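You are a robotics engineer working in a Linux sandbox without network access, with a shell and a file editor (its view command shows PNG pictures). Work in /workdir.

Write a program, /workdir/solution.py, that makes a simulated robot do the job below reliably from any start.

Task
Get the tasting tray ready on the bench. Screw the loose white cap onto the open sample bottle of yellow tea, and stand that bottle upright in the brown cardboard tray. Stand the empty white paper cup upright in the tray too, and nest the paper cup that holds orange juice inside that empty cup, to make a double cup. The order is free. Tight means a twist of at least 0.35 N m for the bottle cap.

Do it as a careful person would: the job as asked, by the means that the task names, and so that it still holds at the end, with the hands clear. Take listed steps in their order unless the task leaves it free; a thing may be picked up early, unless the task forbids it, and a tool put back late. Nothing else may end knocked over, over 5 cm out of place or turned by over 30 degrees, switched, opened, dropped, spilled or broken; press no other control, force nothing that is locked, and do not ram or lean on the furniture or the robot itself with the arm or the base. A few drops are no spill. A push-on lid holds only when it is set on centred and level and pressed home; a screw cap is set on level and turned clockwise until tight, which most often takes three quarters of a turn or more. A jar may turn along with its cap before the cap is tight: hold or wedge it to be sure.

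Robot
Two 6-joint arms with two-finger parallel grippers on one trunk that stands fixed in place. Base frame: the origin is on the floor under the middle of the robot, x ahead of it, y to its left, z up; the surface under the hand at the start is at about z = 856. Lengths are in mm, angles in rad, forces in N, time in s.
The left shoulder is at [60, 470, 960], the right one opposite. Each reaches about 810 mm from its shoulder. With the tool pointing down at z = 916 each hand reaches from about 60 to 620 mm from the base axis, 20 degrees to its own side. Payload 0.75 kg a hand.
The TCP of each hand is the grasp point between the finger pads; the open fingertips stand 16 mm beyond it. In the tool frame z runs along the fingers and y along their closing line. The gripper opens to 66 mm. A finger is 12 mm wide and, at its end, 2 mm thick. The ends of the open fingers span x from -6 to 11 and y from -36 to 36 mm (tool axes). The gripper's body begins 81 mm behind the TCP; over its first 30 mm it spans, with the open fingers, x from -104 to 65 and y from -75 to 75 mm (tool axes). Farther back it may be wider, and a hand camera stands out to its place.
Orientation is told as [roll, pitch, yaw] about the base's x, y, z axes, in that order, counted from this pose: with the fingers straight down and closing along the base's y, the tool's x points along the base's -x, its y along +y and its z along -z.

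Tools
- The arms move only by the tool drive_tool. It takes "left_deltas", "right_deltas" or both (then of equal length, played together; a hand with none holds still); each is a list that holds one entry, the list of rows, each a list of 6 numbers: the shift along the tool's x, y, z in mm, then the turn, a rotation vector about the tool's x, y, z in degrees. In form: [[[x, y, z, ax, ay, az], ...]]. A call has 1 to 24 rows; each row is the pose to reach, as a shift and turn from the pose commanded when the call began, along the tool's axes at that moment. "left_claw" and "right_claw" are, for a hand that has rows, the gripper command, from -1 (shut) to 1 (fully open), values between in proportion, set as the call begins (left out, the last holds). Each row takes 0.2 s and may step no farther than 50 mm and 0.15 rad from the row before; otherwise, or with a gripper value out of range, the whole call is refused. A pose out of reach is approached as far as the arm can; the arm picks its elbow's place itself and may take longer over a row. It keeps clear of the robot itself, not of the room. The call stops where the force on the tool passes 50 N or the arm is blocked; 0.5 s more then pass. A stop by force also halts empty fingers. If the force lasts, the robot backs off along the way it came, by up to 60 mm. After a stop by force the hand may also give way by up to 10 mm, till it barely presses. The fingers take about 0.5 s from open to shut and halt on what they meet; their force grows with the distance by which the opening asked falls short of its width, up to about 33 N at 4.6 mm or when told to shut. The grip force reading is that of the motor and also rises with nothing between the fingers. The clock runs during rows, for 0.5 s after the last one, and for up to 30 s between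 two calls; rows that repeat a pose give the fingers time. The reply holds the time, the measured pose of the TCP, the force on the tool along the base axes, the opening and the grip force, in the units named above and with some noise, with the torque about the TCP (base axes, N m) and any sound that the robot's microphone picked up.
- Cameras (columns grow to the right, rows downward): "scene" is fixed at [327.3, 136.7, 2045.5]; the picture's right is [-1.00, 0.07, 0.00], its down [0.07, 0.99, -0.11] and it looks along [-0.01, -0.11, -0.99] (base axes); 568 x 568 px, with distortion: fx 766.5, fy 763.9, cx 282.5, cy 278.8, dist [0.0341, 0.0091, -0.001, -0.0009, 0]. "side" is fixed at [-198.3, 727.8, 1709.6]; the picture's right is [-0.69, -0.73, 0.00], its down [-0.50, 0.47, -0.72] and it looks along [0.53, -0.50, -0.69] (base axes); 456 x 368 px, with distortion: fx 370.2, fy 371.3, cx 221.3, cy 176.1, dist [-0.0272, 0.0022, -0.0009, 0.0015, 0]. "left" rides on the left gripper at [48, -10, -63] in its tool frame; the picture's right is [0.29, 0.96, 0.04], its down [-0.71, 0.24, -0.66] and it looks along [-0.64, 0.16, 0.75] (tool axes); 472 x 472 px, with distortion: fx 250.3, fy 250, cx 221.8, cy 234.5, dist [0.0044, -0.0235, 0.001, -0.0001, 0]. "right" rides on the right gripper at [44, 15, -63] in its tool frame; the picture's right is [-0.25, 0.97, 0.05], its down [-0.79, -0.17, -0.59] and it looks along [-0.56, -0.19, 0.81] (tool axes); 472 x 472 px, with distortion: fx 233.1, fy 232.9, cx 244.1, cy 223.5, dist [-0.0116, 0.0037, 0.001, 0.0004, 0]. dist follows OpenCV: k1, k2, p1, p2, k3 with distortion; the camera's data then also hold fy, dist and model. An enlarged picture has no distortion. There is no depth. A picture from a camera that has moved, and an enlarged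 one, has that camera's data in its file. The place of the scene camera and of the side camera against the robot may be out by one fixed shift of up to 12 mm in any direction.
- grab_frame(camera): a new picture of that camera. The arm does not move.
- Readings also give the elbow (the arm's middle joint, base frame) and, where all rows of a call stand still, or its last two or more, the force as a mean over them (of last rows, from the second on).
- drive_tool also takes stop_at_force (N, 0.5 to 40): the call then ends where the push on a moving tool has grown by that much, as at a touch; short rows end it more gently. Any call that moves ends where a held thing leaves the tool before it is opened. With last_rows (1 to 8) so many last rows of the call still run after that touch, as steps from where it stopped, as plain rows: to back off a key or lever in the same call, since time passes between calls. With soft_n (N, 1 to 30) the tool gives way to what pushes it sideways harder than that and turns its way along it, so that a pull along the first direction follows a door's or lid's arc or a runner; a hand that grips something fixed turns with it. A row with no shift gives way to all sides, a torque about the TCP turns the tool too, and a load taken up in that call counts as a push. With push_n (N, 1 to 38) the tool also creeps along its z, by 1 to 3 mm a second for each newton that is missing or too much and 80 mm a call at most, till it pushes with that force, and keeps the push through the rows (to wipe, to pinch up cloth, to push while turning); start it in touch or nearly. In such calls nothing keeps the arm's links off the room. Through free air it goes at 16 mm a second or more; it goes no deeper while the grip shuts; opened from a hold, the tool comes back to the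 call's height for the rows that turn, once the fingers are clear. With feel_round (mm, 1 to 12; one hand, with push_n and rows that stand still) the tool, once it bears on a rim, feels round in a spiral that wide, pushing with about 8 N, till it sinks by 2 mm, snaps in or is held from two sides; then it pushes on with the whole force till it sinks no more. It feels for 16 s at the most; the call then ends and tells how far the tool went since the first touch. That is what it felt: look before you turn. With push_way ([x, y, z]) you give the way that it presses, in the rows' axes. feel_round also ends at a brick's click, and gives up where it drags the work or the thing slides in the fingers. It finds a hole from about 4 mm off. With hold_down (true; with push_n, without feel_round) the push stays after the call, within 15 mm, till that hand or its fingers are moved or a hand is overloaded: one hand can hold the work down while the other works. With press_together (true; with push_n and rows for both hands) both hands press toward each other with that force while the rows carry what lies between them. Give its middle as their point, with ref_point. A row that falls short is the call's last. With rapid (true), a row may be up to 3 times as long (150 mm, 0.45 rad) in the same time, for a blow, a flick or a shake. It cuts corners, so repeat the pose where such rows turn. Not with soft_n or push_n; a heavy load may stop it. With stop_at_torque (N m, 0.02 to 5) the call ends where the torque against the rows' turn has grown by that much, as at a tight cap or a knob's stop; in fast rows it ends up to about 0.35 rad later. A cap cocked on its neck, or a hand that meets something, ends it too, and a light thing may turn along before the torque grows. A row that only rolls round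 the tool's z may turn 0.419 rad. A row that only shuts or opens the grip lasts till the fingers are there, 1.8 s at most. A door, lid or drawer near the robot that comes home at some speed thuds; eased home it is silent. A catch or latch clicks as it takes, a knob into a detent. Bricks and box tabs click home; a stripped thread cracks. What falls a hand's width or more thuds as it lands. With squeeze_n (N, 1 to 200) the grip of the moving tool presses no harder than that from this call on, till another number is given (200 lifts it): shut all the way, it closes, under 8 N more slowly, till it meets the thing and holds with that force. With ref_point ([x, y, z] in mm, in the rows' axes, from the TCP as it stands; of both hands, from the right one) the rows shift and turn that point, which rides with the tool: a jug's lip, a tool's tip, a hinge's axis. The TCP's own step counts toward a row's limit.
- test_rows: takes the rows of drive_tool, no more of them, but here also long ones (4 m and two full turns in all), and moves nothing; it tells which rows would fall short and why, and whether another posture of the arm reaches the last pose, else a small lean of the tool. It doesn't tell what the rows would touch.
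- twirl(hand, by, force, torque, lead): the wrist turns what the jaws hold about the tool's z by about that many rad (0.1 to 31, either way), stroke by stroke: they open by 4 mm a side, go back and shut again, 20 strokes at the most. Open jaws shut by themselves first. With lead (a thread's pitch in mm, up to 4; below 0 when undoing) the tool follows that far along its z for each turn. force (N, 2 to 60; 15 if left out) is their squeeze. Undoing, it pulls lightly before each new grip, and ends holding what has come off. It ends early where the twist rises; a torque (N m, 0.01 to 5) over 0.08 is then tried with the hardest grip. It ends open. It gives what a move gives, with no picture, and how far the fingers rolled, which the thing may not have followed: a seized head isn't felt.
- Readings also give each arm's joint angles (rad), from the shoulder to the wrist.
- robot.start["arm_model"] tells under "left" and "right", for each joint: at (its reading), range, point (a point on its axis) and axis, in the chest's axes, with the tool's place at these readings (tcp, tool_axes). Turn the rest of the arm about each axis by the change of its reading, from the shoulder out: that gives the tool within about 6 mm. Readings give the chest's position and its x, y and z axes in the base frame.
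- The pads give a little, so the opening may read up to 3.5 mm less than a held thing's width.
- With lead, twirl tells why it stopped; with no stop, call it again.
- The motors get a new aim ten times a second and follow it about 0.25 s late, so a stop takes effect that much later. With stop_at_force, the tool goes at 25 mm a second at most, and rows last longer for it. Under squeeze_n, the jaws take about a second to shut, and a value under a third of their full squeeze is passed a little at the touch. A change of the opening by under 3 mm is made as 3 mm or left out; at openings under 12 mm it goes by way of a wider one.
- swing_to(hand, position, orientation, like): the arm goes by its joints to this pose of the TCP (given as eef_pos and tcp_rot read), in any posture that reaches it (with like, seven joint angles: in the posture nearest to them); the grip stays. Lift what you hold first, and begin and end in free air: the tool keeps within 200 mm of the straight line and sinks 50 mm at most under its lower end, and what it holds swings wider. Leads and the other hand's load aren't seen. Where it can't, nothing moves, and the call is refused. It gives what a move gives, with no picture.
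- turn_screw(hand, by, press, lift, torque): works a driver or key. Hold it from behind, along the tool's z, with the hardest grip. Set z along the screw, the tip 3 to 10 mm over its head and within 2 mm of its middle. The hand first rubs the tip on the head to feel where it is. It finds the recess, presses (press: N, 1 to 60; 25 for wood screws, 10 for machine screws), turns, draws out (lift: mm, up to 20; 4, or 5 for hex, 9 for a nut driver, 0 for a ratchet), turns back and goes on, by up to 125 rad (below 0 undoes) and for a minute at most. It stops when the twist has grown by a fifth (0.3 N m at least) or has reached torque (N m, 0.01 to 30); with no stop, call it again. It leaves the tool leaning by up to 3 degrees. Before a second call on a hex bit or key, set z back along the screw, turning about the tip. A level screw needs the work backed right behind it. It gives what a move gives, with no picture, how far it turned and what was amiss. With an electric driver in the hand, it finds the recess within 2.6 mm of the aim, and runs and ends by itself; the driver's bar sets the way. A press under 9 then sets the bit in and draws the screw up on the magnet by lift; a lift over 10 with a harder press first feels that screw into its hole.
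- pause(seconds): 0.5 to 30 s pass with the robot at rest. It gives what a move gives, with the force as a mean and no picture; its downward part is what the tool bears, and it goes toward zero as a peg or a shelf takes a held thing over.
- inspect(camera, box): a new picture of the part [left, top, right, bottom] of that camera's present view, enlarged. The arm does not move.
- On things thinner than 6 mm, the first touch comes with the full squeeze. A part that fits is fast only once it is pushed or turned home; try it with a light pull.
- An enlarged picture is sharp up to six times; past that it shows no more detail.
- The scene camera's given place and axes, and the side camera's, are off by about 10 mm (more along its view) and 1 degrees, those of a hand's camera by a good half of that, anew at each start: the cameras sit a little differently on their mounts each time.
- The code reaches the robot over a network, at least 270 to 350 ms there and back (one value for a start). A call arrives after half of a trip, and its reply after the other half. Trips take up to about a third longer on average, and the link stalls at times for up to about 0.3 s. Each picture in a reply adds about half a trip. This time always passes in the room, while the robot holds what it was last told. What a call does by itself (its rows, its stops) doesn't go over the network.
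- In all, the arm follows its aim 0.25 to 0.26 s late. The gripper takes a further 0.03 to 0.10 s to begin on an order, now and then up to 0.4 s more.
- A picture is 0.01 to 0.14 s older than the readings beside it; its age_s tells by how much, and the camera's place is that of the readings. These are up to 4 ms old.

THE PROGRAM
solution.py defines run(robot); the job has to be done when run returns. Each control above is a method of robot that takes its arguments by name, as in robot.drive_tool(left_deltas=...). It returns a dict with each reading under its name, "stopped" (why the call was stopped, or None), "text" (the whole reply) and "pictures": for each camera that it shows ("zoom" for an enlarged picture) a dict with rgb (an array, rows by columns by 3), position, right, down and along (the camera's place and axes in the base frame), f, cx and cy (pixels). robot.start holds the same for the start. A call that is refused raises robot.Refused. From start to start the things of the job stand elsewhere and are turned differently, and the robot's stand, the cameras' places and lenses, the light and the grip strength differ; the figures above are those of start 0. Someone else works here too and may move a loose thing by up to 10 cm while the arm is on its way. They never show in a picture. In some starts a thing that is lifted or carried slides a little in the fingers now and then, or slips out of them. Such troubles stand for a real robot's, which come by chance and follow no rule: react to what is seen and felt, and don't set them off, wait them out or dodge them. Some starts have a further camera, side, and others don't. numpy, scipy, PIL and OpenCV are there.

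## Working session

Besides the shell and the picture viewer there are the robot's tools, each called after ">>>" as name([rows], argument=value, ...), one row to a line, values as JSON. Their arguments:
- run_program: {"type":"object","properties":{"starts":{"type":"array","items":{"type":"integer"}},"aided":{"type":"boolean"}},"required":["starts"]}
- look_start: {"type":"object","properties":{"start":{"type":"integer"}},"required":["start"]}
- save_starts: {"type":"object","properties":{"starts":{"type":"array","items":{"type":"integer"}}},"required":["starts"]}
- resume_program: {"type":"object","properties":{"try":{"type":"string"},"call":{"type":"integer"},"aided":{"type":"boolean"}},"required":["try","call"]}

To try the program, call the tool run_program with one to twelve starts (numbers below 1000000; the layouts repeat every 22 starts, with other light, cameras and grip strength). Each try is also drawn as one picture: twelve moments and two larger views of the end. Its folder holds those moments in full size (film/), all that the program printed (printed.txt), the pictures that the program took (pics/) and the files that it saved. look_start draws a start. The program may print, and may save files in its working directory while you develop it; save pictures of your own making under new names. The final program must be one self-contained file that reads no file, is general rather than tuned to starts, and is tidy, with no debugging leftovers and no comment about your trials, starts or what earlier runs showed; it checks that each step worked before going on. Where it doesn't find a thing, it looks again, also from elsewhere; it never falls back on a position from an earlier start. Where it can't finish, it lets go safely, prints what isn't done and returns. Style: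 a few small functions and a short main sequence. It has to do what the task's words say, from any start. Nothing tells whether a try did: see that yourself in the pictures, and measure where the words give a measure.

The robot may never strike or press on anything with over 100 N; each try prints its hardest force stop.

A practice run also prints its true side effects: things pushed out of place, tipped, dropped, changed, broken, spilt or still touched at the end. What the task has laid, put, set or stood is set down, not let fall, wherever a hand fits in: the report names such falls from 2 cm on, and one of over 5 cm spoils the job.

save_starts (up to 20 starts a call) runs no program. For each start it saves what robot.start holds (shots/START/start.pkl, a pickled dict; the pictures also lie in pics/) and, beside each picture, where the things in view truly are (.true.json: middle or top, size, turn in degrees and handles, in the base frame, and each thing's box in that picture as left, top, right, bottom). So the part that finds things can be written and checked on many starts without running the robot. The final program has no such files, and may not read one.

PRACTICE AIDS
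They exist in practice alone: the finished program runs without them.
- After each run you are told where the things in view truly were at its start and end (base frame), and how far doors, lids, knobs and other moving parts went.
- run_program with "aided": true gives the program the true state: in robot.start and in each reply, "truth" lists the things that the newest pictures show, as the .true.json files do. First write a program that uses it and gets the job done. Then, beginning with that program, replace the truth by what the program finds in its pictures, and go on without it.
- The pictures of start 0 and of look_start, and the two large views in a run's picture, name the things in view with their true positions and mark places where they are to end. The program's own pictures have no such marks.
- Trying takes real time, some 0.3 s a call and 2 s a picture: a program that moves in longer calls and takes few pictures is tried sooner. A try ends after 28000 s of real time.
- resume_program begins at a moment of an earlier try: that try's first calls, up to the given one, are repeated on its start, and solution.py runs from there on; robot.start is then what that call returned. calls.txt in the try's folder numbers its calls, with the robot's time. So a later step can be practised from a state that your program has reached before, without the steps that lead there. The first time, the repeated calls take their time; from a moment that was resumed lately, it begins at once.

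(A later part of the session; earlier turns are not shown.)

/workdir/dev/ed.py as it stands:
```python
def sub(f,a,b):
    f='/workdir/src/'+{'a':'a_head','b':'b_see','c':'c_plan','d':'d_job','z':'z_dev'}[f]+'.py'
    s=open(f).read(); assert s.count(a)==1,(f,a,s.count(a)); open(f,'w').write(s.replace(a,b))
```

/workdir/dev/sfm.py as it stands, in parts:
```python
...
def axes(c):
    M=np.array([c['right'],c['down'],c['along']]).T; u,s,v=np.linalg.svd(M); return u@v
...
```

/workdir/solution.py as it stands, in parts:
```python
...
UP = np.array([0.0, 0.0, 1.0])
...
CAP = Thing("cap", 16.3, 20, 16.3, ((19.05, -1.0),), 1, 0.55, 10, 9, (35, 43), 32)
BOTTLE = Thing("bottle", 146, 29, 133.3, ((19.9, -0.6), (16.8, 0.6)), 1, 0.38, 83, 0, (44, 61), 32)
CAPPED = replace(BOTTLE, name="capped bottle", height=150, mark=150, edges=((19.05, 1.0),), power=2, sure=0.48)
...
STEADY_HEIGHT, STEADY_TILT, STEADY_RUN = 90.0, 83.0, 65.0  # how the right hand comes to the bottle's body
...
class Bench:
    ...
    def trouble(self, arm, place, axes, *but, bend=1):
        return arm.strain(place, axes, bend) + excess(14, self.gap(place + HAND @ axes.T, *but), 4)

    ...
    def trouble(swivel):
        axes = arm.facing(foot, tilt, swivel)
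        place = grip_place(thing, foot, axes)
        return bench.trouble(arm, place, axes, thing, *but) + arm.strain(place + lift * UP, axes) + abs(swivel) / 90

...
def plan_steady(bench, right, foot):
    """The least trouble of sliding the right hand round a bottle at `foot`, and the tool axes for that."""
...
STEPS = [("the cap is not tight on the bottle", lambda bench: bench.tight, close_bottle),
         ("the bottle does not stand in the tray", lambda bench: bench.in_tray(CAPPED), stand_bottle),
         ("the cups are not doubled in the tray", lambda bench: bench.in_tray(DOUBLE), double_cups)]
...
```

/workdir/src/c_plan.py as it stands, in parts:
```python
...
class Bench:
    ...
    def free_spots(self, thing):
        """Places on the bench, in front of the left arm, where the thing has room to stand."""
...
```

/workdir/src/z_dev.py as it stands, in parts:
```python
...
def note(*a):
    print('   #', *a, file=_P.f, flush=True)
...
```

```bash
cd /workdir && sed -n 660,1000p solution.py
```

```text
    def spot(thing):
        foot = find(bench, views, thing, WORK_MIDDLE, WORK_REACH, thing.sure)
        if foot is not None:
            bench.feet[thing] = foot
        return foot is not None

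    views = survey(arms, outward)
    if bench.front is None:
        measure_bench(bench, arms, views)
    bench.tray = find_tray(views, bench.level)
    bench.feet.clear()
    if spot(CAP) or not spot(CAPPED):
        spot(BOTTLE)
    if not spot(DOUBLE):
        spot(EMPTY), spot(JUICE)


def locate(bench, arm, thing):
    """Look again, from close by, where a thing stands."""
    foot = find(bench, [arm.look()], thing, bench.feet[thing], 14, 0.33)
    require(foot is not None, f"the {thing.name} is not where it was expected")
    bench.feet[thing] = foot
    return foot


def travel(bench, arm, place, axes):
    """Up, across and down."""
    here, now = arm.pose()
    way = plan_way(bench, arm, place, axes)
    if way[0][0][2] > here[2] + 2:
        arm.lift(way[0][0][2] - here[2])
        if arm.load:
            check_load(arm)
    if Rotation.from_matrix(now.T @ axes).magnitude() > 2.1 and abs(arm["joint angles"][-1]) > 1:
        arm.roll(0, 8 if arm.load else 23)
    for corner in way[1:]:
        arm.move(*corner, 15 if arm.load else 25)
    if way[-1][0][2] > place[2] + 2:
        arm.nudge(*way[-1], (3, 3, 10))
    arm.move(place, axes, 10)


def park(bench, arm):
    place = np.array([280, 360 * arm.sign, bench.level + 235])
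    if np.linalg.norm(arm.pose()[0] - place) > 50:
        travel(bench, arm, place, arm.facing(place, 0))


def above(thing, foot, axes):
    """Where the hand waits over a thing."""
    return grip_place(thing, foot, axes) + (thing.height - thing.hold + 45) * UP


def pick(bench, arm, thing, axes):
    travel(bench, arm, above(thing, bench.feet[thing], axes), axes)
    arm.approach(grip_place(thing, locate(bench, arm, thing), axes), axes, (38, 22, 8))
    arm.grip(thing)
    if thing in BOTTLES:  # fingers that could snap shut would knock over a bottle that slips out
        arm.drive(STILL, (arm["grip_width"] - 6.5) / 33 - 1)
    arm.load, arm.taken_with, arm.label = thing, axes, None
    arm.sag = (grip_place(thing, bench.feet[thing], axes) - arm.pose()[0])[2]
    check_load(arm)
    arm.lift(30)
    check_load(arm)


def settle_cup(arm, level, axes):
    """Sink to `level` without pressing, which would wedge the cups askew."""
    for tries_left in (2, 1, 0):
        arm.call("pause", seconds=5)
        for _ in range(6):
            here = arm.pose()[0]
            if here[2] < level + 1.2 or arm.has_landed():
                break
            arm.move(here + 0.65 * (level - here[2]) * UP, axes, 1.5)
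        if not (arm.has_landed() and tries_left):
            break
        level = max(level, (level + arm.pose()[0][2]) / 2 + 1)
        arm.lift(16)


def ease_open(arm):
    """Open in small steps, and let the juice calm down each time. Its sloshing rocks light cups till they tip over."""
    claw = arm["grip_width"] / 33 - 1
    for wider in np.linspace(claw, 1, int((1 - claw) / 0.095) + 1)[1:]:
        arm.call("pause", seconds=8)
        arm.drive(STILL, wider)


def lower(arm, foot, axes, stops=()):
    """Set down what the hand carries, and draw the hand off it."""
    thing = arm.load
    place = grip_place(thing, foot, axes) + (1 - arm.sag) * UP
    if thing in (JUICE, DOUBLE):
        arm.approach(place + 16 * UP, axes, stops, slack=(1.5, 1.5, 5))
        settle_cup(arm, place[2] + 1, axes)
    else:
        arm.approach(place, axes, (20, 6), slack=(1.5, 1.5, 1))
    arm.check_grip(thing)
    if thing in (JUICE, DOUBLE):
        ease_open(arm)
    arm.release()
    arm.move(above(thing, foot, axes) + 10 * UP, axes, 8)


def put(bench, arm, foot, axes):
    thing = arm.load
    travel(bench, arm, grip_place(thing, foot, axes) + 30 * UP, axes)
    lower(arm, foot, axes)
    bench.feet[thing] = foot
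    bench.fallen.discard(thing)
    locate(bench, arm, thing)


def carry(bench, arm, thing, goal):
    """Take a thing to `goal`. One that slides in the fingers is put back and gripped anew."""
    for _ in range(5):
        take, leave = plan_carry(bench, arm, thing, goal, 85 if bench.outside_tray(goal) < 0 else 45)
        try:
            pick(bench, arm, thing, take)
            return put(bench, arm, goal, leave)
        except Slid:
            put(bench, arm, bench.feet[thing], take)
    raise Unfinished(f"the {thing.name} kept sliding in the fingers")


def nest(bench, arm):
    take, leave = plan_carry(bench, arm, JUICE, bench.feet[EMPTY] + NESTED * UP, 75, EMPTY)
    pick(bench, arm, JUICE, take)
    aside = 40 * unit(leave[:, 0] * LEVEL) - 65 * leave[:, 1]  # so that the one cup does not hide the other
    travel(bench, arm, grip_place(JUICE, bench.feet[EMPTY], leave) + 95 * UP + aside, leave)
    foot = locate(bench, arm, EMPTY)
    arm.move(grip_place(JUICE, foot, leave) + 95 * UP, leave, 10)
    lower(arm, foot + NESTED * UP, leave, (46, 32))
    del bench.feet[EMPTY], bench.feet[JUICE]
    bench.feet[DOUBLE] = foot
    locate(bench, arm, DOUBLE)


def steady(bench, right, bottle):
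    """Hold the standing bottle by its body."""
    axes = right.facing(bench.feet[bottle], 45)
    travel(bench, right, bench.feet[bottle] + 215 * UP - 70 * unit(axes[:, 2] * LEVEL), axes)
    place = locate(bench, right, bottle) + STEADY_HEIGHT * UP
    axes = plan_steady(bench, right, bench.feet[bottle])[1]
    start = place - STEADY_RUN * axes[:, 2]
    right.swing(start + 90 * UP - 40 * axes[:, 2], axes)
    right.move(start + 50 * UP, axes, 10)
    right.move(start, axes, 6)
    right.nudge(start, axes, (2, 2, 3))
    right.approach(place, axes, (36, 20, 7), axes[:, 2], (1.5, 1.5, 4))
    right.grip(bottle)


def leave_bottle(bench, right):
    place, axes = right.pose()
    right.move(place + 45 * UP, axes, 8)
    right.move(place + 100 * UP - (STEADY_RUN + 40) * axes[:, 2], axes, 12)
    place = np.array([300, -150, bench.level + 240])
    right.swing(place, right.facing(place, 20))


def find_thread(left, on_rim):
    """Push lightly. While the cap rests on the rim, circle and turn it, backwards first, till it drops or catches."""
    left.drive(STILL * 8, push_n=5)
    part = np.linspace(0, 1, 25)[1:]
    for radius in (3, 4, 3.5, 5, 4.5, 6):
        x, y, z = (on_rim - left.pose()[0]) @ left.reading()[1]
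        if z < -7:
            return True
        circle = 2 * radius * np.sqrt(part * (1 - part)) * np.exp(1j * (8 * part + 2 * radius))
        rows = np.c_[x + circle.real, y + circle.imag, np.zeros((24, 3)), 170 * part * np.sign(left["joint angles"][-1] - 1)]
        if left.drive(rows, push_n=5, stop_at_torque=0.25)["stopped"]:
            return True
    return left.pose()[0][2] < on_rim[2] - 5


def seat_cap(bench, left, wound):
    """Look at the neck from two sides, and lower the cap over it."""
    axes = turn(180 * UP) @ wound
    over = grip_place(CAP, bench.feet[BOTTLE] + (BOTTLE.height + 35) * UP, axes)
    aside = 20 * axes[:, 0]  # so that the cap does not hide the neck
    travel(bench, left, over + aside, wound)
    from_one_side = locate(bench, left, BOTTLE)
    left.roll(WOUND - 180, 13)
    left.move(over - aside, axes, 10)
    bench.feet[BOTTLE] = (from_one_side + locate(bench, left, BOTTLE)) / 2
    on_rim = grip_place(CAP, bench.feet[BOTTLE] + (BOTTLE.height - left.sag) * UP, axes)
    left.approach(on_rim + 3 * UP, axes, (24, 7), slack=(0.7, 0.7, 2.5))
    left.check_grip(CAP)
    require(find_thread(left, on_rim), "the cap did not go onto the neck")
    del bench.feet[CAP]
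    bench.feet[CAPPED], left.load = bench.feet.pop(BOTTLE), None


def regrip_cap(left, place):
    """Let go gently, wind the wrist back and grip again."""
    left.drive(STILL * 2, -1, squeeze_n=4)
    left.release()
    left.roll(WOUND)
    left.nudge(place, left.pose()[1], (1.2, 1.2, 3))
    left.grip(CAP)


def ease_tight(left):
    """Turn on in small steps till the twist is well over the thread's drag, or stays that high while the pads slip."""
    twists = []
    for _ in range(16):
        left.drive([[0, 0, 0, 0, 0, 2.5]] * 2)
        twists.append(left["wrist_torque"][2])
        if twists[-1] > min(twists) + TWIST:
            return True
    return min(twists[-8:]) > TWIST


def screw_down(left, place):
    """Run the cap down stroke by stroke. A stroke's stop springs back, so the last degrees are eased in."""
    for _ in range(6):
        stopped = left.roll(-WOUND, 13, push_n=4, stop_at_torque=0.4)["stopped"]
        regrip_cap(left, place)
        if stopped and ease_tight(left):
            return
    raise Unfinished("the cap did not come tight")


def double_cups(bench, left, right):
    outer = DOUBLE if DOUBLE in bench.feet else EMPTY
    if not bench.in_tray(outer):
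        carry(bench, right, outer, plan_tray(bench, left, right)[0])
    if outer is EMPTY:
        nest(bench, right)


def close_bottle(bench, left, right):
    bottle = CAPPED if CAPPED in bench.feet else BOTTLE
    meeting = plan_meeting(bench, left, right, bottle)
    if CAP in bench.feet and (np.linalg.norm(meeting - bench.feet[CAP]) < 110 or
                              best_swivel(bench, left, CAP, bench.feet[CAP], 0, 80, BOTTLE)[0] > 1.5):
        carry(bench, left, CAP, plan_aside(bench, left, meeting))
    if np.linalg.norm(meeting - bench.feet[bottle]) > 0:
        carry(bench, left, bottle, meeting)
    if bottle is BOTTLE:
        pick(bench, left, CAP, best_swivel(bench, left, CAP, bench.feet[CAP], 0, 80)[1])
    park(bench, left)
    steady(bench, right, bottle)
    axes = left.facing(meeting, 0, WOUND)
    on_neck = (CAPPED.height - CAP.height) * UP
    if bottle is BOTTLE:
        seat_cap(bench, left, axes)
    else:
        travel(bench, left, above(CAPPED, bench.feet[CAPPED], axes), axes)
        left.approach(grip_place(CAP, locate(bench, left, CAPPED) + on_neck, axes), axes, (22, 8))
        left.grip(CAP)
    screw_down(left, grip_place(CAP, bench.feet[CAPPED] + on_neck, axes))
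    bench.tight = True


def stand_bottle(bench, left, right):
    require(bench.tight, "its cap is not tight")
    carry(bench, left, CAPPED, plan_tray(bench, left, right)[1])


def clear_hands(bench, arms):
    """Let go and draw both hands back. What one still carries goes back to where it was taken."""
    for arm in arms:
        if arm.load and not arm.holds(arm.load):
            bench.fallen.add(arm.load)
            bench.feet[arm.load], arm.load = bench.ground(arm.pose()[0]), None
        if not arm.load:
            arm.release()
        if arm.pose()[1][2, 2] > -0.3:  # only the hand round the bottle lies level
            leave_bottle(bench, arm)
        if arm.load in (None, CAP):
            park(bench, arm)
    for arm in arms:
        if arm.load:
            put(bench, arm, bench.feet[arm.load], arm.taken_with)
            park(bench, arm)


WOUND, TWIST = 150, 0.48
STEPS = [("the cap is not tight on the bottle", lambda bench: bench.tight, close_bottle),
         ("the bottle does not stand in the tray", lambda bench: bench.in_tray(CAPPED), stand_bottle),
         ("the cups are not doubled in the tray", lambda bench: bench.in_tray(DOUBLE), double_cups)]


def tried(action, *args):
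    try:
        action(*args)
    except Unfinished as trouble:
        print("setback:", trouble)
        return False
    return True


def work(bench, arms):
    """Look, and do the steps that are still missing, till a look shows them all done."""
    failed = []
    for attempt in range(12):
        if not tried(look_around, bench, arms, 30 * (attempt // 2 % 3)):
            continue
        to_do = [step for _, done, step in STEPS if not done(bench) and failed.count(step) < 4]
        if not to_do:
            return
        for step in to_do:
            worked = tried(step, bench, *arms)
            if not any(tried(clear_hands, bench, arms) for _ in range(3)):
                return
            if not worked:
                failed.append(step)
                break


def run(robot):
    readings, bench = dict(robot.start), Bench()
    arms = [Arm(robot, side, readings) for side in ("left", "right")]
    work(bench, arms)
    for arm in arms:
        if arm.load:
            place, axes = arm.pose()
            tried(lower, arm, bench.ground(place), axes)
    for missing, done, _ in STEPS:
        if not done(bench):
            print("not done:", missing)
```

```bash
cd /workdir/dev && python - <<'E'
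from ed import sub
sub('c','''    spot = min(bench.free_spots(bottle) + [bench.feet[bottle]], key=trouble)
''','''    spot = min(bench.free_spots(bottle) + [bench.feet[bottle]], key=trouble)
''')
E
cd /workdir; grep -n "spot = min(bench.free_spots(bottle)" -A4 src/c_plan.py; grep -n "plans.append" -A4 src/c_plan.py; grep -n "WOUND, TWIST" -B2 -A2 src/d_job.py; head -12 src/d_job.py; cat dev/final.py; awk 'length>120' solution.py
```

```text
135:    spot = min(bench.free_spots(bottle) + [bench.feet[bottle]], key=trouble)
136-    note("meeting", spot, "%.1f" % trouble(spot))
137-    return spot
138-
139-
97:        plans.append((first + second + abs(tilt - 15) / 30, take, leave, tilt))
98-    note("plan", thing.name, [(round(p[0], 1), p[3]) for p in sorted(plans, key=lambda p: p[0])[:1]])
99-    return min(plans, key=lambda plan: plan[0])[1:3]
100-
101-
309-
310-
311:WOUND, TWIST = 150, 0.48
312-STEPS = [("the cap is not tight on the bottle", lambda bench: bench.tight, close_bottle),
313-         ("the bottle does not stand in the tray", lambda bench: bench.in_tray(CAPPED), stand_bottle),


def measure_bench(bench, arms, views):
    """Calibrate the arms, and find the bench's height, by the cap that lies on it, and its front edge."""
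    matches = calibrate(arms, views)
    note("matches", matches); np.save("err.npy", [arm.errors for arm in arms])
    require(matches > 300, "the pictures did not fit together")
    top = best_circle(views, CAP, WORK_MIDDLE + (ROUGH_BENCH + CAP.mark) * UP, WORK_REACH, 2, (-12, -4, 4, 12))[0]
    top, vote = best_circle(views[::2], CAP, top, 8, 0.5, np.arange(-7, 7.1, 0.5))
    note("level vote %.2f" % vote)
    require(vote > CAP.sure, "the cap was not found")
    bench.level = top[2] - CAP.mark
# build the tidy solution.py (no wrapper, no notes)
import re,glob
s=''.join(open(f).read() for f in sorted(glob.glob('/workdir/src/[a-y]_*.py')))
out=[]
for l in s.split('\n'):
    if l.strip().startswith('note(') or l.rstrip().endswith('# dev'): continue
    out.append(re.sub(r'; note\(.*$','',l))
s='\n'.join(out)
assert 'note(' not in s and 'np.save' not in s
open('/workdir/solution.py','w').write(s)
exec(s); print(len(out),'lines; longest',max(map(len,out)))
    pattern = sum(w * band / band.sum() for band, (_, w) in zip(bands, thing.edges)) * np.exp(1j * thing.power * np.angle(out))
        return max(bench.trouble(right, foot + STEADY_HEIGHT * UP - back * axes[:, 2], axes, BOTTLE, CAPPED, CAP, bend=-1)
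        return plan_steady(bench, right, spot)[0] + above + 0.7 * cap_in_way + 5 * hides_cap + way / 300 + 0.5 * (way > 0)
        rows = np.c_[x + circle.real, y + circle.imag, np.zeros((24, 3)), 170 * part * np.sign(left["joint angles"][-1] - 1)]
```

```bash
cd /workdir/dev && python - <<'E'
from ed import sub
sub('c','''    spot = min(bench.free_spots(bottle) + [bench.feet[bottle]], key=trouble)
    note("meeting", spot, "%.1f" % trouble(spot))
    return spot
''','''    return min(bench.free_spots(bottle) + [bench.feet[bottle]], key=trouble)
''')
sub('c','''        return plan_steady(bench, right, spot)[0] + above + 0.7 * cap_in_way + 5 * hides_cap + way / 300 + 0.5 * (way > 0)
''','''        moving = way / 300 + 0.5 * (way > 0)
        return plan_steady(bench, right, spot)[0] + above + 0.7 * cap_in_way + 5 * hides_cap + moving
''')
sub('c','''take, leave, tilt))
    note("plan", thing.name, [(round(p[0], 1), p[3]) for p in sorted(plans, key=lambda p: p[0])[:1]])
    return min(plans, key=lambda plan: plan[0])[1:3]
''','''take, leave))
    return min(plans, key=lambda plan: plan[0])[1:]
''')
sub('c','''        return max(bench.trouble(right, foot + STEADY_HEIGHT * UP - back * axes[:, 2], axes, BOTTLE, CAPPED, CAP, bend=-1)
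                   for back in (0, STEADY_RUN / 2, STEADY_RUN))
''','''        way = [foot + STEADY_HEIGHT * UP - back * axes[:, 2] for back in (0, STEADY_RUN / 2, STEADY_RUN)]
        return max(bench.trouble(right, place, axes, BOTTLE, CAPPED, CAP, bend=-1) for place in way)
''')
sub('b','''    pattern = sum(w * band / band.sum() for band, (_, w) in zip(bands, thing.edges)) * np.exp(1j * thing.power * np.angle(out))
''','''    rings = sum(weight * band / band.sum() for band, (_, weight) in zip(bands, thing.edges))
    pattern = rings * np.exp(1j * thing.power * np.angle(out))
''')
sub('d','''        rows = np.c_[x + circle.real, y + circle.imag, np.zeros((24, 3)), 170 * part * np.sign(left["joint angles"][-1] - 1)]
''','''        rolls = 170 * part * np.sign(left["joint angles"][-1] - 1)
        rows = np.c_[x + circle.real, y + circle.imag, np.zeros((24, 3)), rolls]
''')
sub('d','''WOUND, TWIST = 150, 0.48
STEPS''','''STEPS''')
sub('d','''def find_thread(left, on_rim):''','''WOUND = 150  # degrees by which the wrist is wound back before a stroke
TWIST = 0.48  # N m over the thread's drag


def find_thread(left, on_rim):''')
E
cd /workdir; python dev/final.py; python -m pyflakes solution.py 2>&1 | head; cp solution.py dev/final_v1.py
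```

```text
989 lines; longest 120
python3.13: No module named pyflakes
```

>>> run_program(starts=[148,149,150,151,152,153,154,155,156,157,158,159])

```text
start 148: the program ran to its end; ended at 494 s after 255 calls; force stops 0; side effects: none; picture: runs/067_start148/film.png
truly, at the start (base frame, mm): tea sample bottle middle [481.0, 246.0, 940.0], turned 25.0 degrees; delivery tray top [524.0, 44.0, 871.0], turned 3.0 degrees; paper tasting cup middle [431.0, -138.0, 900.0], turned 176.0 degrees; paper tasting cup middle [404.0, -234.0, 900.0], turned -23.0 degrees; bottle cap middle [603.0, 677.0, 1059.0], turned -93.0 degrees; cardboard delivery tray middle [524.0, 44.0, 895.0], turned 3.0 degrees; bottle cap middle [611.0, 778.0, 1064.0], turned -68.0 degrees; orange juice bottle middle [603.0, 677.0, 965.0], turned -93.0 degrees; peach tea bottle middle [611.0, 778.0, 968.0], turned -68.0 degrees; bottle cap middle [654.0, 582.0, 1064.0], turned -83.0 degrees; tag drawer middle [390.0, 535.0, 740.0], slid to 0.0 (shut 0.0, open 330.0); bottle cap middle [391.0, 232.0, 875.0], turned -34.0 degrees; oolong tea bottle middle [654.0, 582.0, 968.0], turned -83.0 degrees; spares drawer middle [481.0, -247.0, 740.0], slid to 0.0 (shut 0.0, open 330.0)
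truly, at the end (base frame, mm): tea sample bottle middle [553.0, 75.0, 944.0], turned 25.0 degrees; delivery tray top [524.0, 44.0, 871.0], turned 3.0 degrees; paper tasting cup middle [469.0, 12.0, 904.0], turned -165.0 degrees; paper tasting cup middle [469.0, 12.0, 928.0], turned -6.0 degrees; bottle cap middle [553.0, 75.0, 1012.0], turned 64.0 degrees; tag drawer middle [390.0, 535.0, 740.0], slid to 0.0 (shut 0.0, open 330.0)
truly, parts that move: tag drawer slides from 0 (shut) to 330 (open) mm: 0 at the start, 0 to 0 on the way, 0 at the end; spares drawer slides from 0 (shut) to 330 (open) mm: 0 at the start, 0 to 0 on the way, 0 at the end; stationery drawer slides from 0 (shut) to 330 (open) mm: 0 at the start, 0 to 0 on the way, 0 at the end; kitchen scale tare button slides from 0 (shut) to 2 (open) mm: -0 at the start, -0 to -0 on the way, -0 at the end; power button slides from 0 (shut) to 3 (open) mm: -0 at the start, -0 to -0 on the way, -0 at the end

start 149: the program ran to its end; ended at 458 s after 246 calls; force stops 0; side effects: none; picture: runs/067_start149/film.png
truly, at the start (base frame, mm): tea sample bottle middle [433.0, 310.0, 941.0], turned -131.0 degrees; delivery tray top [461.0, 19.0, 872.0], turned -13.0 degrees; paper tasting cup middle [373.0, -110.0, 901.0], turned -35.0 degrees; paper tasting cup middle [421.0, -179.0, 901.0], turned -118.0 degrees; bottle cap middle [334.0, 266.0, 876.0], turned -48.0 degrees; cardboard delivery tray middle [461.0, 19.0, 897.0], turned -13.0 degrees; delivery card middle [571.0, -163.0, 868.0], turned -78.0 degrees; stationery drawer middle [407.0, 158.0, 741.0], slid to 0.0 (shut 0.0, open 330.0); spares drawer middle [391.0, -235.0, 741.0], slid to 0.0 (shut 0.0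, open 330.0)
truly, at the end (base frame, mm): tea sample bottle middle [403.0, 63.0, 945.0], turned -160.0 degrees; delivery tray top [461.0, 19.0, 872.0], turned -13.0 degrees; paper tasting cup middle [485.0, -15.0, 905.0], turned 21.0 degrees; paper tasting cup middle [485.0, -15.0, 929.0], turned -108.0 degrees; bottle cap middle [403.0, 63.0, 1013.0], turned -2.0 degrees; sponge middle [530.0, -404.0, 884.0]; spares drawer middle [391.0, -235.0, 741.0], slid to 0.0 (shut 0.0, open 330.0)
truly, parts that move: stationery drawer slides from 0 (shut) to 330 (open) mm: 0 at the start, 0 to 0 on the way, 0 at the end; spares drawer slides from 0 (shut) to 330 (open) mm: 0 at the start, 0 to 0 on the way, 0 at the end; tag drawer slides from 0 (shut) to 330 (open) mm: 0 at the start, 0 to 0 on the way, 0 at the end; print button slides from 0 (shut) to 3 (open) mm: -0 at the start, -0 to -0 on the way, -0 at the end; power button slides from 0 (shut) to 3 (open) mm: -0 at the start, -0 to -0 on the way, -0 at the end; kitchen scale tare button slides from 0 (shut) to 2 (open) mm: -0 at the start, -0 to -0 on the way, -0 at the end; sticker roll lid turns from 0 (shut) to 105 (open) degrees: -0 at the start, -0 to -0 on the way, -0 at the end

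start 150: the program ran to its end; ended at 462 s after 238 calls; force stops 0; side effects: none; picture: runs/067_start150/film.png
truly, at the start (base frame, mm): tea sample bottle middle [419.0, 245.0, 932.0], turned 144.0 degrees; delivery tray top [420.0, -69.0, 863.0], turned -9.0 degrees; paper tasting cup middle [328.0, -236.0, 892.0], turned -44.0 degrees; paper tasting cup middle [433.0, -270.0, 892.0], turned 113.0 degrees; bottle cap middle [303.0, 94.0, 867.0], turned -34.0 degrees; cardboard delivery tray middle [420.0, -69.0, 887.0], turned -9.0 degrees; delivery card middle [522.0, -153.0, 859.0], turned -23.0 degrees; stationery drawer middle [342.0, 70.0, 733.0], slid to 0.0 (shut 0.0, open 330.0); spares drawer middle [352.0, -323.0, 733.0], slid to 0.0 (shut 0.0, open 330.0); sponge middle [571.0, -421.0, 875.0]
truly, at the end (base frame, mm): tea sample bottle middle [365.0, -24.0, 936.0], turned 110.0 degrees; delivery tray top [420.0, -69.0, 863.0], turned -9.0 degrees; paper tasting cup middle [440.0, -100.0, 897.0], turned -25.0 degrees; paper tasting cup middle [440.0, -100.0, 920.0], turned 124.0 degrees; bottle cap middle [556.0, 586.0, 1052.0], turned -98.0 degrees; bottle cap middle [365.0, -24.0, 1005.0], turned 21.0 degrees; sponge middle [571.0, -421.0, 875.0]; spares drawer middle [352.0, -323.0, 733.0], slid to 0.0 (shut 0.0, open 330.0); oolong tea bottle middle [599.0, 487.0, 960.0], turned -88.0 degrees; tag drawer middle [331.0, 463.0, 733.0], slid to 0.0 (shut 0.0, open 330.0); orange juice bottle middle [556.0, 586.0, 958.0], turned -98.0 degrees; cardboard delivery tray middle [420.0, -69.0, 887.0], turned -9.0 degrees; delivery card middle [522.0, -153.0, 859.0], turned -23.0 degrees
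truly, parts that move: stationery drawer slides from 0 (shut) to 330 (open) mm: 0 at the start, 0 to 0 on the way, 0 at the end; spares drawer slides from 0 (shut) to 330 (open) mm: 0 at the start, 0 to 0 on the way, 0 at the end; tag drawer slides from 0 (shut) to 330 (open) mm: 0 at the start, 0 to 0 on the way, 0 at the end; print button slides from 0 (shut) to 3 (open) mm: -0 at the start, -0 to -0 on the way, -0 at the end; power button slides from 0 (shut) to 3 (open) mm: -0 at the start, -0 to -0 on the way, -0 at the end; kitchen scale tare button slides from 0 (shut) to 2 (open) mm: -0 at the start, -0 to -0 on the way, -0 at the end; sticker roll lid turns from 0 (shut) to 105 (open) degrees: -0 at the start, -0 to -0 on the way, -0 at the end

start 151: the program ran to its end; ended at 493 s after 257 calls; force stops 0; side effects: none; picture: runs/067_start151/film.png
truly, at the start (base frame, mm): tea sample bottle middle [498.0, 171.0, 942.0], turned -78.0 degrees; delivery tray top [448.0, -122.0, 873.0], turned -13.0 degrees; paper tasting cup middle [416.0, -241.0, 902.0], turned -99.0 degrees; paper tasting cup middle [327.0, -366.0, 902.0], turned 50.0 degrees; cardboard delivery tray middle [448.0, -122.0, 898.0], turned -13.0 degrees; bottle cap middle [414.0, 34.0, 877.0], turned -82.0 degrees; bottle cap middle [720.0, 589.0, 1066.0], turned -81.0 degrees; bottle cap middle [690.0, 492.0, 1061.0], turned -106.0 degrees; peach tea bottle middle [720.0, 589.0, 970.0], turned -81.0 degrees; orange juice bottle middle [690.0, 492.0, 967.0], turned -106.0 degrees; delivery card middle [605.0, -301.0, 869.0], turned -77.0 degrees; spares drawer middle [371.0, -383.0, 742.0], slid to 0.0 (shut 0.0, open 330.0); stationery drawer middle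 [411.0, 8.0, 742.0], slid to 0.0 (shut 0.0, open 330.0); bottle cap middle [719.0, 388.0, 1066.0], turned -96.0 degrees
truly, at the end (base frame, mm): tea sample bottle middle [402.0, -71.0, 946.0], turned -59.0 degrees; delivery tray top [448.0, -122.0, 873.0], turned -13.0 degrees; paper tasting cup middle [468.0, -156.0, 906.0], turned -109.0 degrees; paper tasting cup middle [468.0, -156.0, 930.0], turned 68.0 degrees; bottle cap middle [402.0, -71.0, 1014.0], turned 15.0 degrees; cardboard delivery tray middle [448.0, -122.0, 898.0], turned -13.0 degrees; spares drawer middle [371.0, -383.0, 742.0], slid to 0.0 (shut 0.0, open 330.0); sponge middle [564.0, -518.0, 885.0]; tag drawer middle [451.0, 399.0, 742.0], slid to 0.0 (shut 0.0, open 330.0); delivery card middle [605.0, -301.0, 869.0], turned -77.0 degrees
truly, parts that move: spares drawer slides from 0 (shut) to 330 (open) mm: 0 at the start, 0 to 0 on the way, 0 at the end; stationery drawer slides from 0 (shut) to 330 (open) mm: 0 at the start, 0 to 0 on the way, 0 at the end; tag drawer slides from 0 (shut) to 330 (open) mm: 0 at the start, 0 to 0 on the way, 0 at the end; kitchen scale tare button slides from 0 (shut) to 2 (open) mm: -0 at the start, -0 to -0 on the way, -0 at the end; power button slides from 0 (shut) to 3 (open) mm: -0 at the start, -0 to -0 on the way, -0 at the end; print button slides from 0 (shut) to 3 (open) mm: -0 at the start, -0 to -0 on the way, -0 at the end; sticker roll lid turns from 0 (shut) to 105 (open) degrees: -0 at the start, -0 to -0 on the way, -0 at the end

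start 152: the program ran to its end; ended at 492 s after 264 calls; force stops 0; side effects: none; picture: runs/067_start152/film.png
truly, at the start (base frame, mm): tea sample bottle middle [436.0, 256.0, 929.0], turned 17.0 degrees; delivery tray top [457.0, -12.0, 859.0], turned 8.0 degrees; paper tasting cup middle [370.0, -219.0, 889.0], turned 131.0 degrees; paper tasting cup middle [454.0, -163.0, 889.0], turned -12.0 degrees; bottle cap middle [302.0, 186.0, 864.0], turned -43.0 degrees; cardboard delivery tray middle [457.0, -12.0, 883.0], turned 8.0 degrees; stationery drawer middle [377.0, 91.0, 729.0], slid to 0.0 (shut 0.0, open 330.0); delivery card middle [578.0, -166.0, 856.0], turned -48.0 degrees
truly, at the end (base frame, mm): tea sample bottle middle [490.0, 20.0, 932.0], turned -6.0 degrees; delivery tray top [457.0, -12.0, 859.0], turned 8.0 degrees; paper tasting cup middle [402.0, -43.0, 892.0], turned 148.0 degrees; paper tasting cup middle [402.0, -43.0, 917.0], turned -2.0 degrees; bottle cap middle [606.0, 525.0, 1053.0], turned -85.0 degrees; bottle cap middle [556.0, 621.0, 1048.0], turned -95.0 degrees; tag drawer middle [340.0, 483.0, 729.0], slid to 0.0 (shut 0.0, open 330.0); oolong tea bottle middle [606.0, 525.0, 957.0], turned -85.0 degrees; orange juice bottle middle [556.0, 621.0, 954.0], turned -95.0 degrees; spares drawer middle [414.0, -300.0, 729.0], slid to 0.0 (shut 0.0, open 330.0); bottle cap middle [490.0, 20.0, 1001.0], turned -18.0 degrees
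truly, parts that move: stationery drawer slides from 0 (shut) to 330 (open) mm: 0 at the start, 0 to 0 on the way, 0 at the end; spares drawer slides from 0 (shut) to 330 (open) mm: 0 at the start, 0 to 0 on the way, 0 at the end; tag drawer slides from 0 (shut) to 330 (open) mm: 0 at the start, 0 to 0 on the way, 0 at the end; kitchen scale tare button slides from 0 (shut) to 2 (open) mm: -0 at the start, -0 to -0 on the way, -0 at the end

start 153: the program ran to its end; ended at 490 s after 258 calls; force stops 0; side effects: none; picture: runs/067_start153/film.png
truly, at the start (base frame, mm): tea sample bottle middle [535.0, 302.0, 930.0], turned 136.0 degrees; delivery tray top [455.0, 90.0, 861.0], turned -1.0 degrees; paper tasting cup middle [379.0, -209.0, 890.0], turned 162.0 degrees; paper tasting cup middle [469.0, -111.0, 890.0], turned -98.0 degrees; cardboard delivery tray middle [455.0, 90.0, 884.0], turned -1.0 degrees; bottle cap middle [587.0, 699.0, 1049.0], turned -98.0 degrees; bottle cap middle [603.0, 800.0, 1054.0], turned -73.0 degrees; orange juice bottle middle [587.0, 699.0, 956.0], turned -98.0 degrees; delivery card middle [614.0, -73.0, 857.0], turned -78.0 degrees; bottle cap middle [631.0, 601.0, 1054.0], turned -88.0 degrees; bottle cap middle [338.0, 297.0, 865.0], turned -48.0 degrees; spares drawer middle [398.0, -213.0, 731.0], slid to 0.0 (shut 0.0, open 330.0); peach tea bottle middle [603.0, 800.0, 958.0], turned -73.0 degrees; tag drawer middle [364.0, 573.0, 731.0], slid to 0.0 (shut 0.0, open 330.0); kitchen scale tare button middle [652.0, 30.0, 876.0], slid to -0.0 (shut 0.0, open 2.0); oolong tea bottle middle [631.0, 601.0, 958.0], turned -88.0 degrees
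truly, at the end (base frame, mm): tea sample bottle middle [498.0, 118.0, 934.0], turned 111.0 degrees; delivery tray top [455.0, 90.0, 861.0], turned -1.0 degrees; paper tasting cup middle [402.0, 66.0, 894.0], turned 178.0 degrees; paper tasting cup middle [402.0, 67.0, 918.0], turned -82.0 degrees; bottle cap middle [498.0, 118.0, 1002.0], turned 15.0 degrees; cardboard delivery tray middle [455.0, 90.0, 884.0], turned -1.0 degrees; bottle cap middle [631.0, 601.0, 1054.0], turned -88.0 degrees; spares drawer middle [398.0, -213.0, 731.0], slid to 0.0 (shut 0.0, open 330.0)
truly, parts that move: spares drawer slides from 0 (shut) to 330 (open) mm: 0 at the start, 0 to 0 on the way, 0 at the end; tag drawer slides from 0 (shut) to 330 (open) mm: 0 at the start, 0 to 0 on the way, 0 at the end; kitchen scale tare button slides from 0 (shut) to 2 (open) mm: -0 at the start, -0 to -0 on the way, -0 at the end; stationery drawer slides from 0 (shut) to 330 (open) mm: 0 at the start, 0 to 0 on the way, 0 at the end; power button slides from 0 (shut) to 3 (open) mm: -0 at the start, -0 to -0 on the way, -0 at the end; print button slides from 0 (shut) to 3 (open) mm: -0 at the start, -0 to -0 on the way, -0 at the end; sticker roll lid turns from 0 (shut) to 105 (open) degrees: -0 at the start, -0 to -0 on the way, -0 at the end

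start 154: the program ran to its end; ended at 589 s after 321 calls; force stops 0; side effects: none; picture: runs/067_start154/film.png
truly, at the start (base frame, mm): tea sample bottle middle [491.0, 264.0, 929.0], turned -98.0 degrees; delivery tray top [467.0, 33.0, 861.0], turned -15.0 degrees; paper tasting cup middle [326.0, -186.0, 889.0], turned 69.0 degrees; paper tasting cup middle [495.0, -265.0, 889.0], turned 23.0 degrees; cardboard delivery tray middle [467.0, 33.0, 886.0], turned -15.0 degrees; bottle cap middle [624.0, 652.0, 1049.0], turned -101.0 degrees; bottle cap middle [647.0, 751.0, 1054.0], turned -76.0 degrees; orange juice bottle middle [624.0, 652.0, 955.0], turned -101.0 degrees; peach tea bottle middle [647.0, 751.0, 957.0], turned -76.0 degrees; bottle cap middle [382.0, 214.0, 864.0], turned -98.0 degrees; bottle cap middle [662.0, 551.0, 1054.0], turned -91.0 degrees; delivery card middle [580.0, -132.0, 856.0], turned -71.0 degrees; oolong tea bottle middle [662.0, 551.0, 957.0], turned -91.0 degrees; tag drawer middle [394.0, 540.0, 730.0], slid to 0.0 (shut 0.0, open 330.0); spares drawer middle [376.0, -246.0, 730.0], slid to 0.0 (shut 0.0, open 330.0)
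truly, at the end (base frame, mm): tea sample bottle middle [496.0, 57.0, 934.0], turned -116.0 degrees; delivery tray top [469.0, 31.0, 861.0], turned -16.0 degrees; paper tasting cup middle [397.0, 17.0, 894.0], turned 79.0 degrees; paper tasting cup middle [397.0, 17.0, 918.0], turned 53.0 degrees; bottle cap middle [496.0, 57.0, 1002.0], turned -9.0 degrees; bottle cap middle [662.0, 551.0, 1054.0], turned -91.0 degrees; sponge middle [614.0, -414.0, 872.0]; spares drawer middle [376.0, -246.0, 730.0], slid to 0.0 (shut 0.0, open 330.0); tag drawer middle [394.0, 540.0, 730.0], slid to 0.0 (shut 0.0, open 330.0); bottle cap middle [624.0, 652.0, 1049.0], turned -101.0 degrees
truly, parts that move: tag drawer slides from 0 (shut) to 330 (open) mm: 0 at the start, 0 to 0 on the way, 0 at the end; spares drawer slides from 0 (shut) to 330 (open) mm: 0 at the start, 0 to 0 on the way, 0 at the end; stationery drawer slides from 0 (shut) to 330 (open) mm: 0 at the start, 0 to 0 on the way, 0 at the end; kitchen scale tare button slides from 0 (shut) to 2 (open) mm: -0 at the start, -0 to -0 on the way, -0 at the end; sticker roll lid turns from 0 (shut) to 105 (open) degrees: -0 at the start, -0 to -0 on the way, -0 at the end; print button slides from 0 (shut) to 3 (open) mm: -0 at the start, -0 to -0 on the way, -0 at the end; power button slides from 0 (shut) to 3 (open) mm: -0 at the start, -0 to -0 on the way, -0 at the end
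setback: the empty cup is not where it was expected
setback: the capped bottle was not found

start 155: the program ran to its end; ended at 479 s after 253 calls; force stops 0; side effects: none; picture: runs/067_start155/film.png
truly, at the start (base frame, mm): tea sample bottle middle [485.0, 227.0, 929.0], turned 162.0 degrees; delivery tray top [451.0, 49.0, 860.0], turned 11.0 degrees; paper tasting cup middle [324.0, -157.0, 889.0], turned 125.0 degrees; paper tasting cup middle [446.0, -145.0, 889.0], turned 9.0 degrees; bottle cap middle [327.0, 264.0, 864.0], turned -38.0 degrees; cardboard delivery tray middle [451.0, 49.0, 885.0], turned 11.0 degrees; delivery card middle [555.0, -50.0, 856.0], turned -75.0 degrees; stationery drawer middle [365.0, 168.0, 729.0], slid to 0.0 (shut 0.0, open 330.0); spares drawer middle [382.0, -225.0, 729.0], slid to 0.0 (shut 0.0, open 330.0); kitchen scale tare button middle [654.0, -115.0, 874.0], slid to -0.0 (shut 0.0, open 2.0)
truly, at the end (base frame, mm): tea sample bottle middle [466.0, 86.0, 933.0], turned 143.0 degrees; delivery tray top [451.0, 49.0, 860.0], turned 11.0 degrees; paper tasting cup middle [401.0, 7.0, 893.0], turned 130.0 degrees; paper tasting cup middle [401.0, 7.0, 918.0], turned 27.0 degrees; bottle cap middle [466.0, 86.0, 1001.0], turned 58.0 degrees; bottle cap middle [615.0, 590.0, 1053.0], turned -88.0 degrees; spares drawer middle [382.0, -225.0, 729.0], slid to 0.0 (shut 0.0, open 330.0)
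truly, parts that move: stationery drawer slides from 0 (shut) to 330 (open) mm: 0 at the start, 0 to 0 on the way, 0 at the end; spares drawer slides from 0 (shut) to 330 (open) mm: 0 at the start, 0 to 0 on the way, 0 at the end; kitchen scale tare button slides from 0 (shut) to 2 (open) mm: -0 at the start, -0 to -0 on the way, -0 at the end; print button slides from 0 (shut) to 3 (open) mm: -0 at the start, -0 to -0 on the way, -0 at the end; power button slides from 0 (shut) to 3 (open) mm: -0 at the start, -0 to -0 on the way, -0 at the end; tag drawer slides from 0 (shut) to 330 (open) mm: 0 at the start, 0 to 0 on the way, 0 at the end; sticker roll lid turns from 0 (shut) to 105 (open) degrees: -0 at the start, -0 to -0 on the way, -0 at the end

start 156: the program ran to its end; ended at 486 s after 252 calls; force stops 0; side effects: none; picture: runs/067_start156/film.png
truly, at the start (base frame, mm): tea sample bottle middle [436.0, 252.0, 942.0], turned 58.0 degrees; delivery tray top [462.0, -33.0, 873.0], turned 5.0 degrees; paper tasting cup middle [387.0, -298.0, 902.0], turned 57.0 degrees; paper tasting cup middle [537.0, -237.0, 902.0], turned -86.0 degrees; bottle cap middle [348.0, 79.0, 877.0], turned -79.0 degrees; cardboard delivery tray middle [462.0, -33.0, 897.0], turned 5.0 degrees; stationery drawer middle [384.0, 87.0, 743.0], slid to 0.0 (shut 0.0, open 330.0); delivery card middle [607.0, -181.0, 869.0], turned -88.0 degrees; spares drawer middle [403.0, -306.0, 743.0], slid to 0.0 (shut 0.0, open 330.0)
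truly, at the end (base frame, mm): tea sample bottle middle [407.0, -12.0, 946.0], turned 35.0 degrees; delivery tray top [462.0, -34.0, 873.0], turned 5.0 degrees; paper tasting cup middle [500.0, -58.0, 906.0], turned 107.0 degrees; paper tasting cup middle [500.0, -58.0, 930.0], turned -52.0 degrees; bottle cap middle [588.0, 607.0, 1061.0], turned -97.0 degrees; tag drawer middle [365.0, 479.0, 743.0], slid to 0.0 (shut 0.0, open 330.0); bottle cap middle [407.0, -12.0, 1014.0], turned 77.0 degrees; spares drawer middle [403.0, -306.0, 743.0], slid to 0.0 (shut 0.0, open 330.0); oolong tea bottle middle [632.0, 509.0, 970.0], turned -87.0 degrees; sponge middle [605.0, -418.0, 885.0]; orange juice bottle middle [588.0, 607.0, 968.0], turned -97.0 degrees
truly, parts that move: stationery drawer slides from 0 (shut) to 330 (open) mm: 0 at the start, 0 to 0 on the way, 0 at the end; spares drawer slides from 0 (shut) to 330 (open) mm: 0 at the start, 0 to 0 on the way, 0 at the end; tag drawer slides from 0 (shut) to 330 (open) mm: 0 at the start, 0 to 0 on the way, 0 at the end; kitchen scale tare button slides from 0 (shut) to 2 (open) mm: -0 at the start, -0 to -0 on the way, -0 at the end; power button slides from 0 (shut) to 3 (open) mm: -0 at the start, -0 to -0 on the way, -0 at the end; print button slides from 0 (shut) to 3 (open) mm: -0 at the start, -0 to -0 on the way, -0 at the end; sticker roll lid turns from 0 (shut) to 105 (open) degrees: -0 at the start, -0 to -0 on the way, -0 at the end

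start 157: the program ran to its end; ended at 497 s after 258 calls; force stops 0; side effects: none; picture: runs/067_start157/film.png
truly, at the start (base frame, mm): tea sample bottle middle [511.0, 227.0, 925.0], turned 16.0 degrees; delivery tray top [455.0, 47.0, 856.0], turned 11.0 degrees; paper tasting cup middle [409.0, -106.0, 885.0], turned -34.0 degrees; paper tasting cup middle [518.0, -176.0, 885.0], turned -97.0 degrees; bottle cap middle [332.0, 213.0, 860.0], turned -141.0 degrees; cardboard delivery tray middle [455.0, 47.0, 880.0], turned 11.0 degrees; stationery drawer middle [367.0, 183.0, 726.0], slid to 0.0 (shut 0.0, open 330.0); delivery card middle [597.0, -79.0, 852.0], turned -73.0 degrees; spares drawer middle [403.0, -209.0, 726.0], slid to 0.0 (shut 0.0, open 330.0)
truly, at the end (base frame, mm): tea sample bottle middle [486.0, 82.0, 929.0], turned -4.0 degrees; delivery tray top [455.0, 47.0, 856.0], turned 11.0 degrees; paper tasting cup middle [410.0, 8.0, 889.0], turned -26.0 degrees; paper tasting cup middle [409.0, 8.0, 914.0], turned -79.0 degrees; bottle cap middle [486.0, 82.0, 998.0], turned 69.0 degrees; sponge middle [588.0, -355.0, 868.0]; bottle cap middle [596.0, 616.0, 1050.0], turned -85.0 degrees
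truly, parts that move: stationery drawer slides from 0 (shut) to 330 (open) mm: 0 at the start, 0 to 0 on the way, 0 at the end; spares drawer slides from 0 (shut) to 330 (open) mm: 0 at the start, 0 to 0 on the way, 0 at the end; print button slides from 0 (shut) to 3 (open) mm: -0 at the start, -0 to -0 on the way, -0 at the end; kitchen scale tare button slides from 0 (shut) to 2 (open) mm: -0 at the start, -0 to -0 on the way, -0 at the end; power button slides from 0 (shut) to 3 (open) mm: -0 at the start, -0 to -0 on the way, -0 at the end; tag drawer slides from 0 (shut) to 330 (open) mm: 0 at the start, 0 to 0 on the way, 0 at the end; sticker roll lid turns from 0 (shut) to 105 (open) degrees: -0 at the start, -0 to -0 on the way, -0 at the end

start 158: the program ran to its end; ended at 522 s after 262 calls; force stops 0; side effects: none; picture: runs/067_start158/film.png
truly, at the start (base frame, mm): tea sample bottle middle [461.0, 280.0, 932.0], turned -177.0 degrees; delivery tray top [435.0, 64.0, 863.0], turned 2.0 degrees; paper tasting cup middle [284.0, -220.0, 892.0], turned 67.0 degrees; paper tasting cup middle [502.0, -224.0, 892.0], turned -111.0 degrees; bottle cap middle [317.0, 207.0, 867.0], turned -54.0 degrees; cardboard delivery tray middle [435.0, 64.0, 888.0], turned 2.0 degrees; delivery card middle [567.0, -93.0, 859.0], turned -76.0 degrees; stationery drawer middle [353.0, 164.0, 733.0], slid to 0.0 (shut 0.0, open 330.0); spares drawer middle [340.0, -229.0, 733.0], slid to 0.0 (shut 0.0, open 330.0)
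truly, at the end (base frame, mm): tea sample bottle middle [461.0, 93.0, 936.0], turned 172.0 degrees; delivery tray top [435.0, 64.0, 863.0], turned 2.0 degrees; paper tasting cup middle [373.0, 31.0, 896.0], turned 78.0 degrees; paper tasting cup middle [373.0, 31.0, 919.0], turned -79.0 degrees; bottle cap middle [461.0, 93.0, 1005.0], turned 19.0 degrees; sponge middle [578.0, -408.0, 875.0]; spares drawer middle [340.0, -229.0, 733.0], slid to 0.0 (shut 0.0, open 330.0); cardboard delivery tray middle [435.0, 64.0, 888.0], turned 2.0 degrees
truly, parts that move: stationery drawer slides from 0 (shut) to 330 (open) mm: 0 at the start, 0 to 0 on the way, 0 at the end; spares drawer slides from 0 (shut) to 330 (open) mm: 0 at the start, 0 to 0 on the way, 0 at the end; print button slides from 0 (shut) to 3 (open) mm: -0 at the start, -0 to -0 on the way, -0 at the end; sticker roll lid turns from 0 (shut) to 105 (open) degrees: -0 at the start, -0 to -0 on the way, -0 at the end; power button slides from 0 (shut) to 3 (open) mm: -0 at the start, -0 to -0 on the way, -0 at the end; kitchen scale tare button slides from 0 (shut) to 2 (open) mm: -0 at the start, -0 to -0 on the way, -0 at the end; tag drawer slides from 0 (shut) to 330 (open) mm: 0 at the start, 0 to 0 on the way, 0 at the end

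start 159: the program ran to its end; ended at 560 s after 301 calls; force stops 0; side effects: none; picture: runs/067_start159/film.png
truly, at the start (base frame, mm): tea sample bottle middle [397.0, 219.0, 930.0], turned 141.0 degrees; delivery tray top [422.0, 30.0, 860.0], turned -3.0 degrees; paper tasting cup middle [373.0, -183.0, 890.0], turned 33.0 degrees; paper tasting cup middle [391.0, -295.0, 890.0], turned 76.0 degrees; bottle cap middle [327.0, 185.0, 865.0], turned -147.0 degrees; cardboard delivery tray middle [422.0, 30.0, 882.0], turned -3.0 degrees; delivery card middle [524.0, -167.0, 857.0], turned -25.0 degrees; stationery drawer middle [340.0, 137.0, 730.0], slid to 0.0 (shut 0.0, open 330.0); kitchen scale tare button middle [592.0, -41.0, 875.0], slid to -0.0 (shut 0.0, open 2.0); spares drawer middle [342.0, -257.0, 730.0], slid to 0.0 (shut 0.0, open 330.0); sponge middle [522.0, -397.0, 873.0]
truly, at the end (base frame, mm): tea sample bottle middle [462.0, 57.0, 933.0], turned 128.0 degrees; delivery tray top [422.0, 30.0, 860.0], turned -3.0 degrees; paper tasting cup middle [369.0, 6.0, 893.0], turned 48.0 degrees; paper tasting cup middle [369.0, 6.0, 918.0], turned 104.0 degrees; sponge middle [522.0, -397.0, 873.0]; bottle cap middle [606.0, 548.0, 1054.0], turned -90.0 degrees; bottle cap middle [565.0, 648.0, 1049.0], turned -100.0 degrees; bottle cap middle [462.0, 57.0, 1001.0], turned -103.0 degrees; oolong tea bottle middle [606.0, 548.0, 958.0], turned -90.0 degrees; spares drawer middle [342.0, -257.0, 730.0], slid to 0.0 (shut 0.0, open 330.0); tag drawer middle [338.0, 530.0, 730.0], slid to 0.0 (shut 0.0, open 330.0); orange juice bottle middle [565.0, 648.0, 955.0], turned -100.0 degrees; delivery card middle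 [524.0, -167.0, 857.0], turned -25.0 degrees
truly, parts that move: stationery drawer slides from 0 (shut) to 330 (open) mm: 0 at the start, 0 to 0 on the way, 0 at the end; kitchen scale tare button slides from 0 (shut) to 2 (open) mm: -0 at the start, -0 to -0 on the way, -0 at the end; spares drawer slides from 0 (shut) to 330 (open) mm: 0 at the start, 0 to 0 on the way, 0 at the end; print button slides from 0 (shut) to 3 (open) mm: -0 at the start, -0 to -0 on the way, -0 at the end; sticker roll lid turns from 0 (shut) to 105 (open) degrees: -0 at the start, -0 to -0 on the way, -0 at the end; power button slides from 0 (shut) to 3 (open) mm: -0 at the start, -0 to -0 on the way, -0 at the end; tag drawer slides from 0 (shut) to 330 (open) mm: 0 at the start, 0 to 0 on the way, 0 at the end
setback: the empty cup is not where it was expected
```

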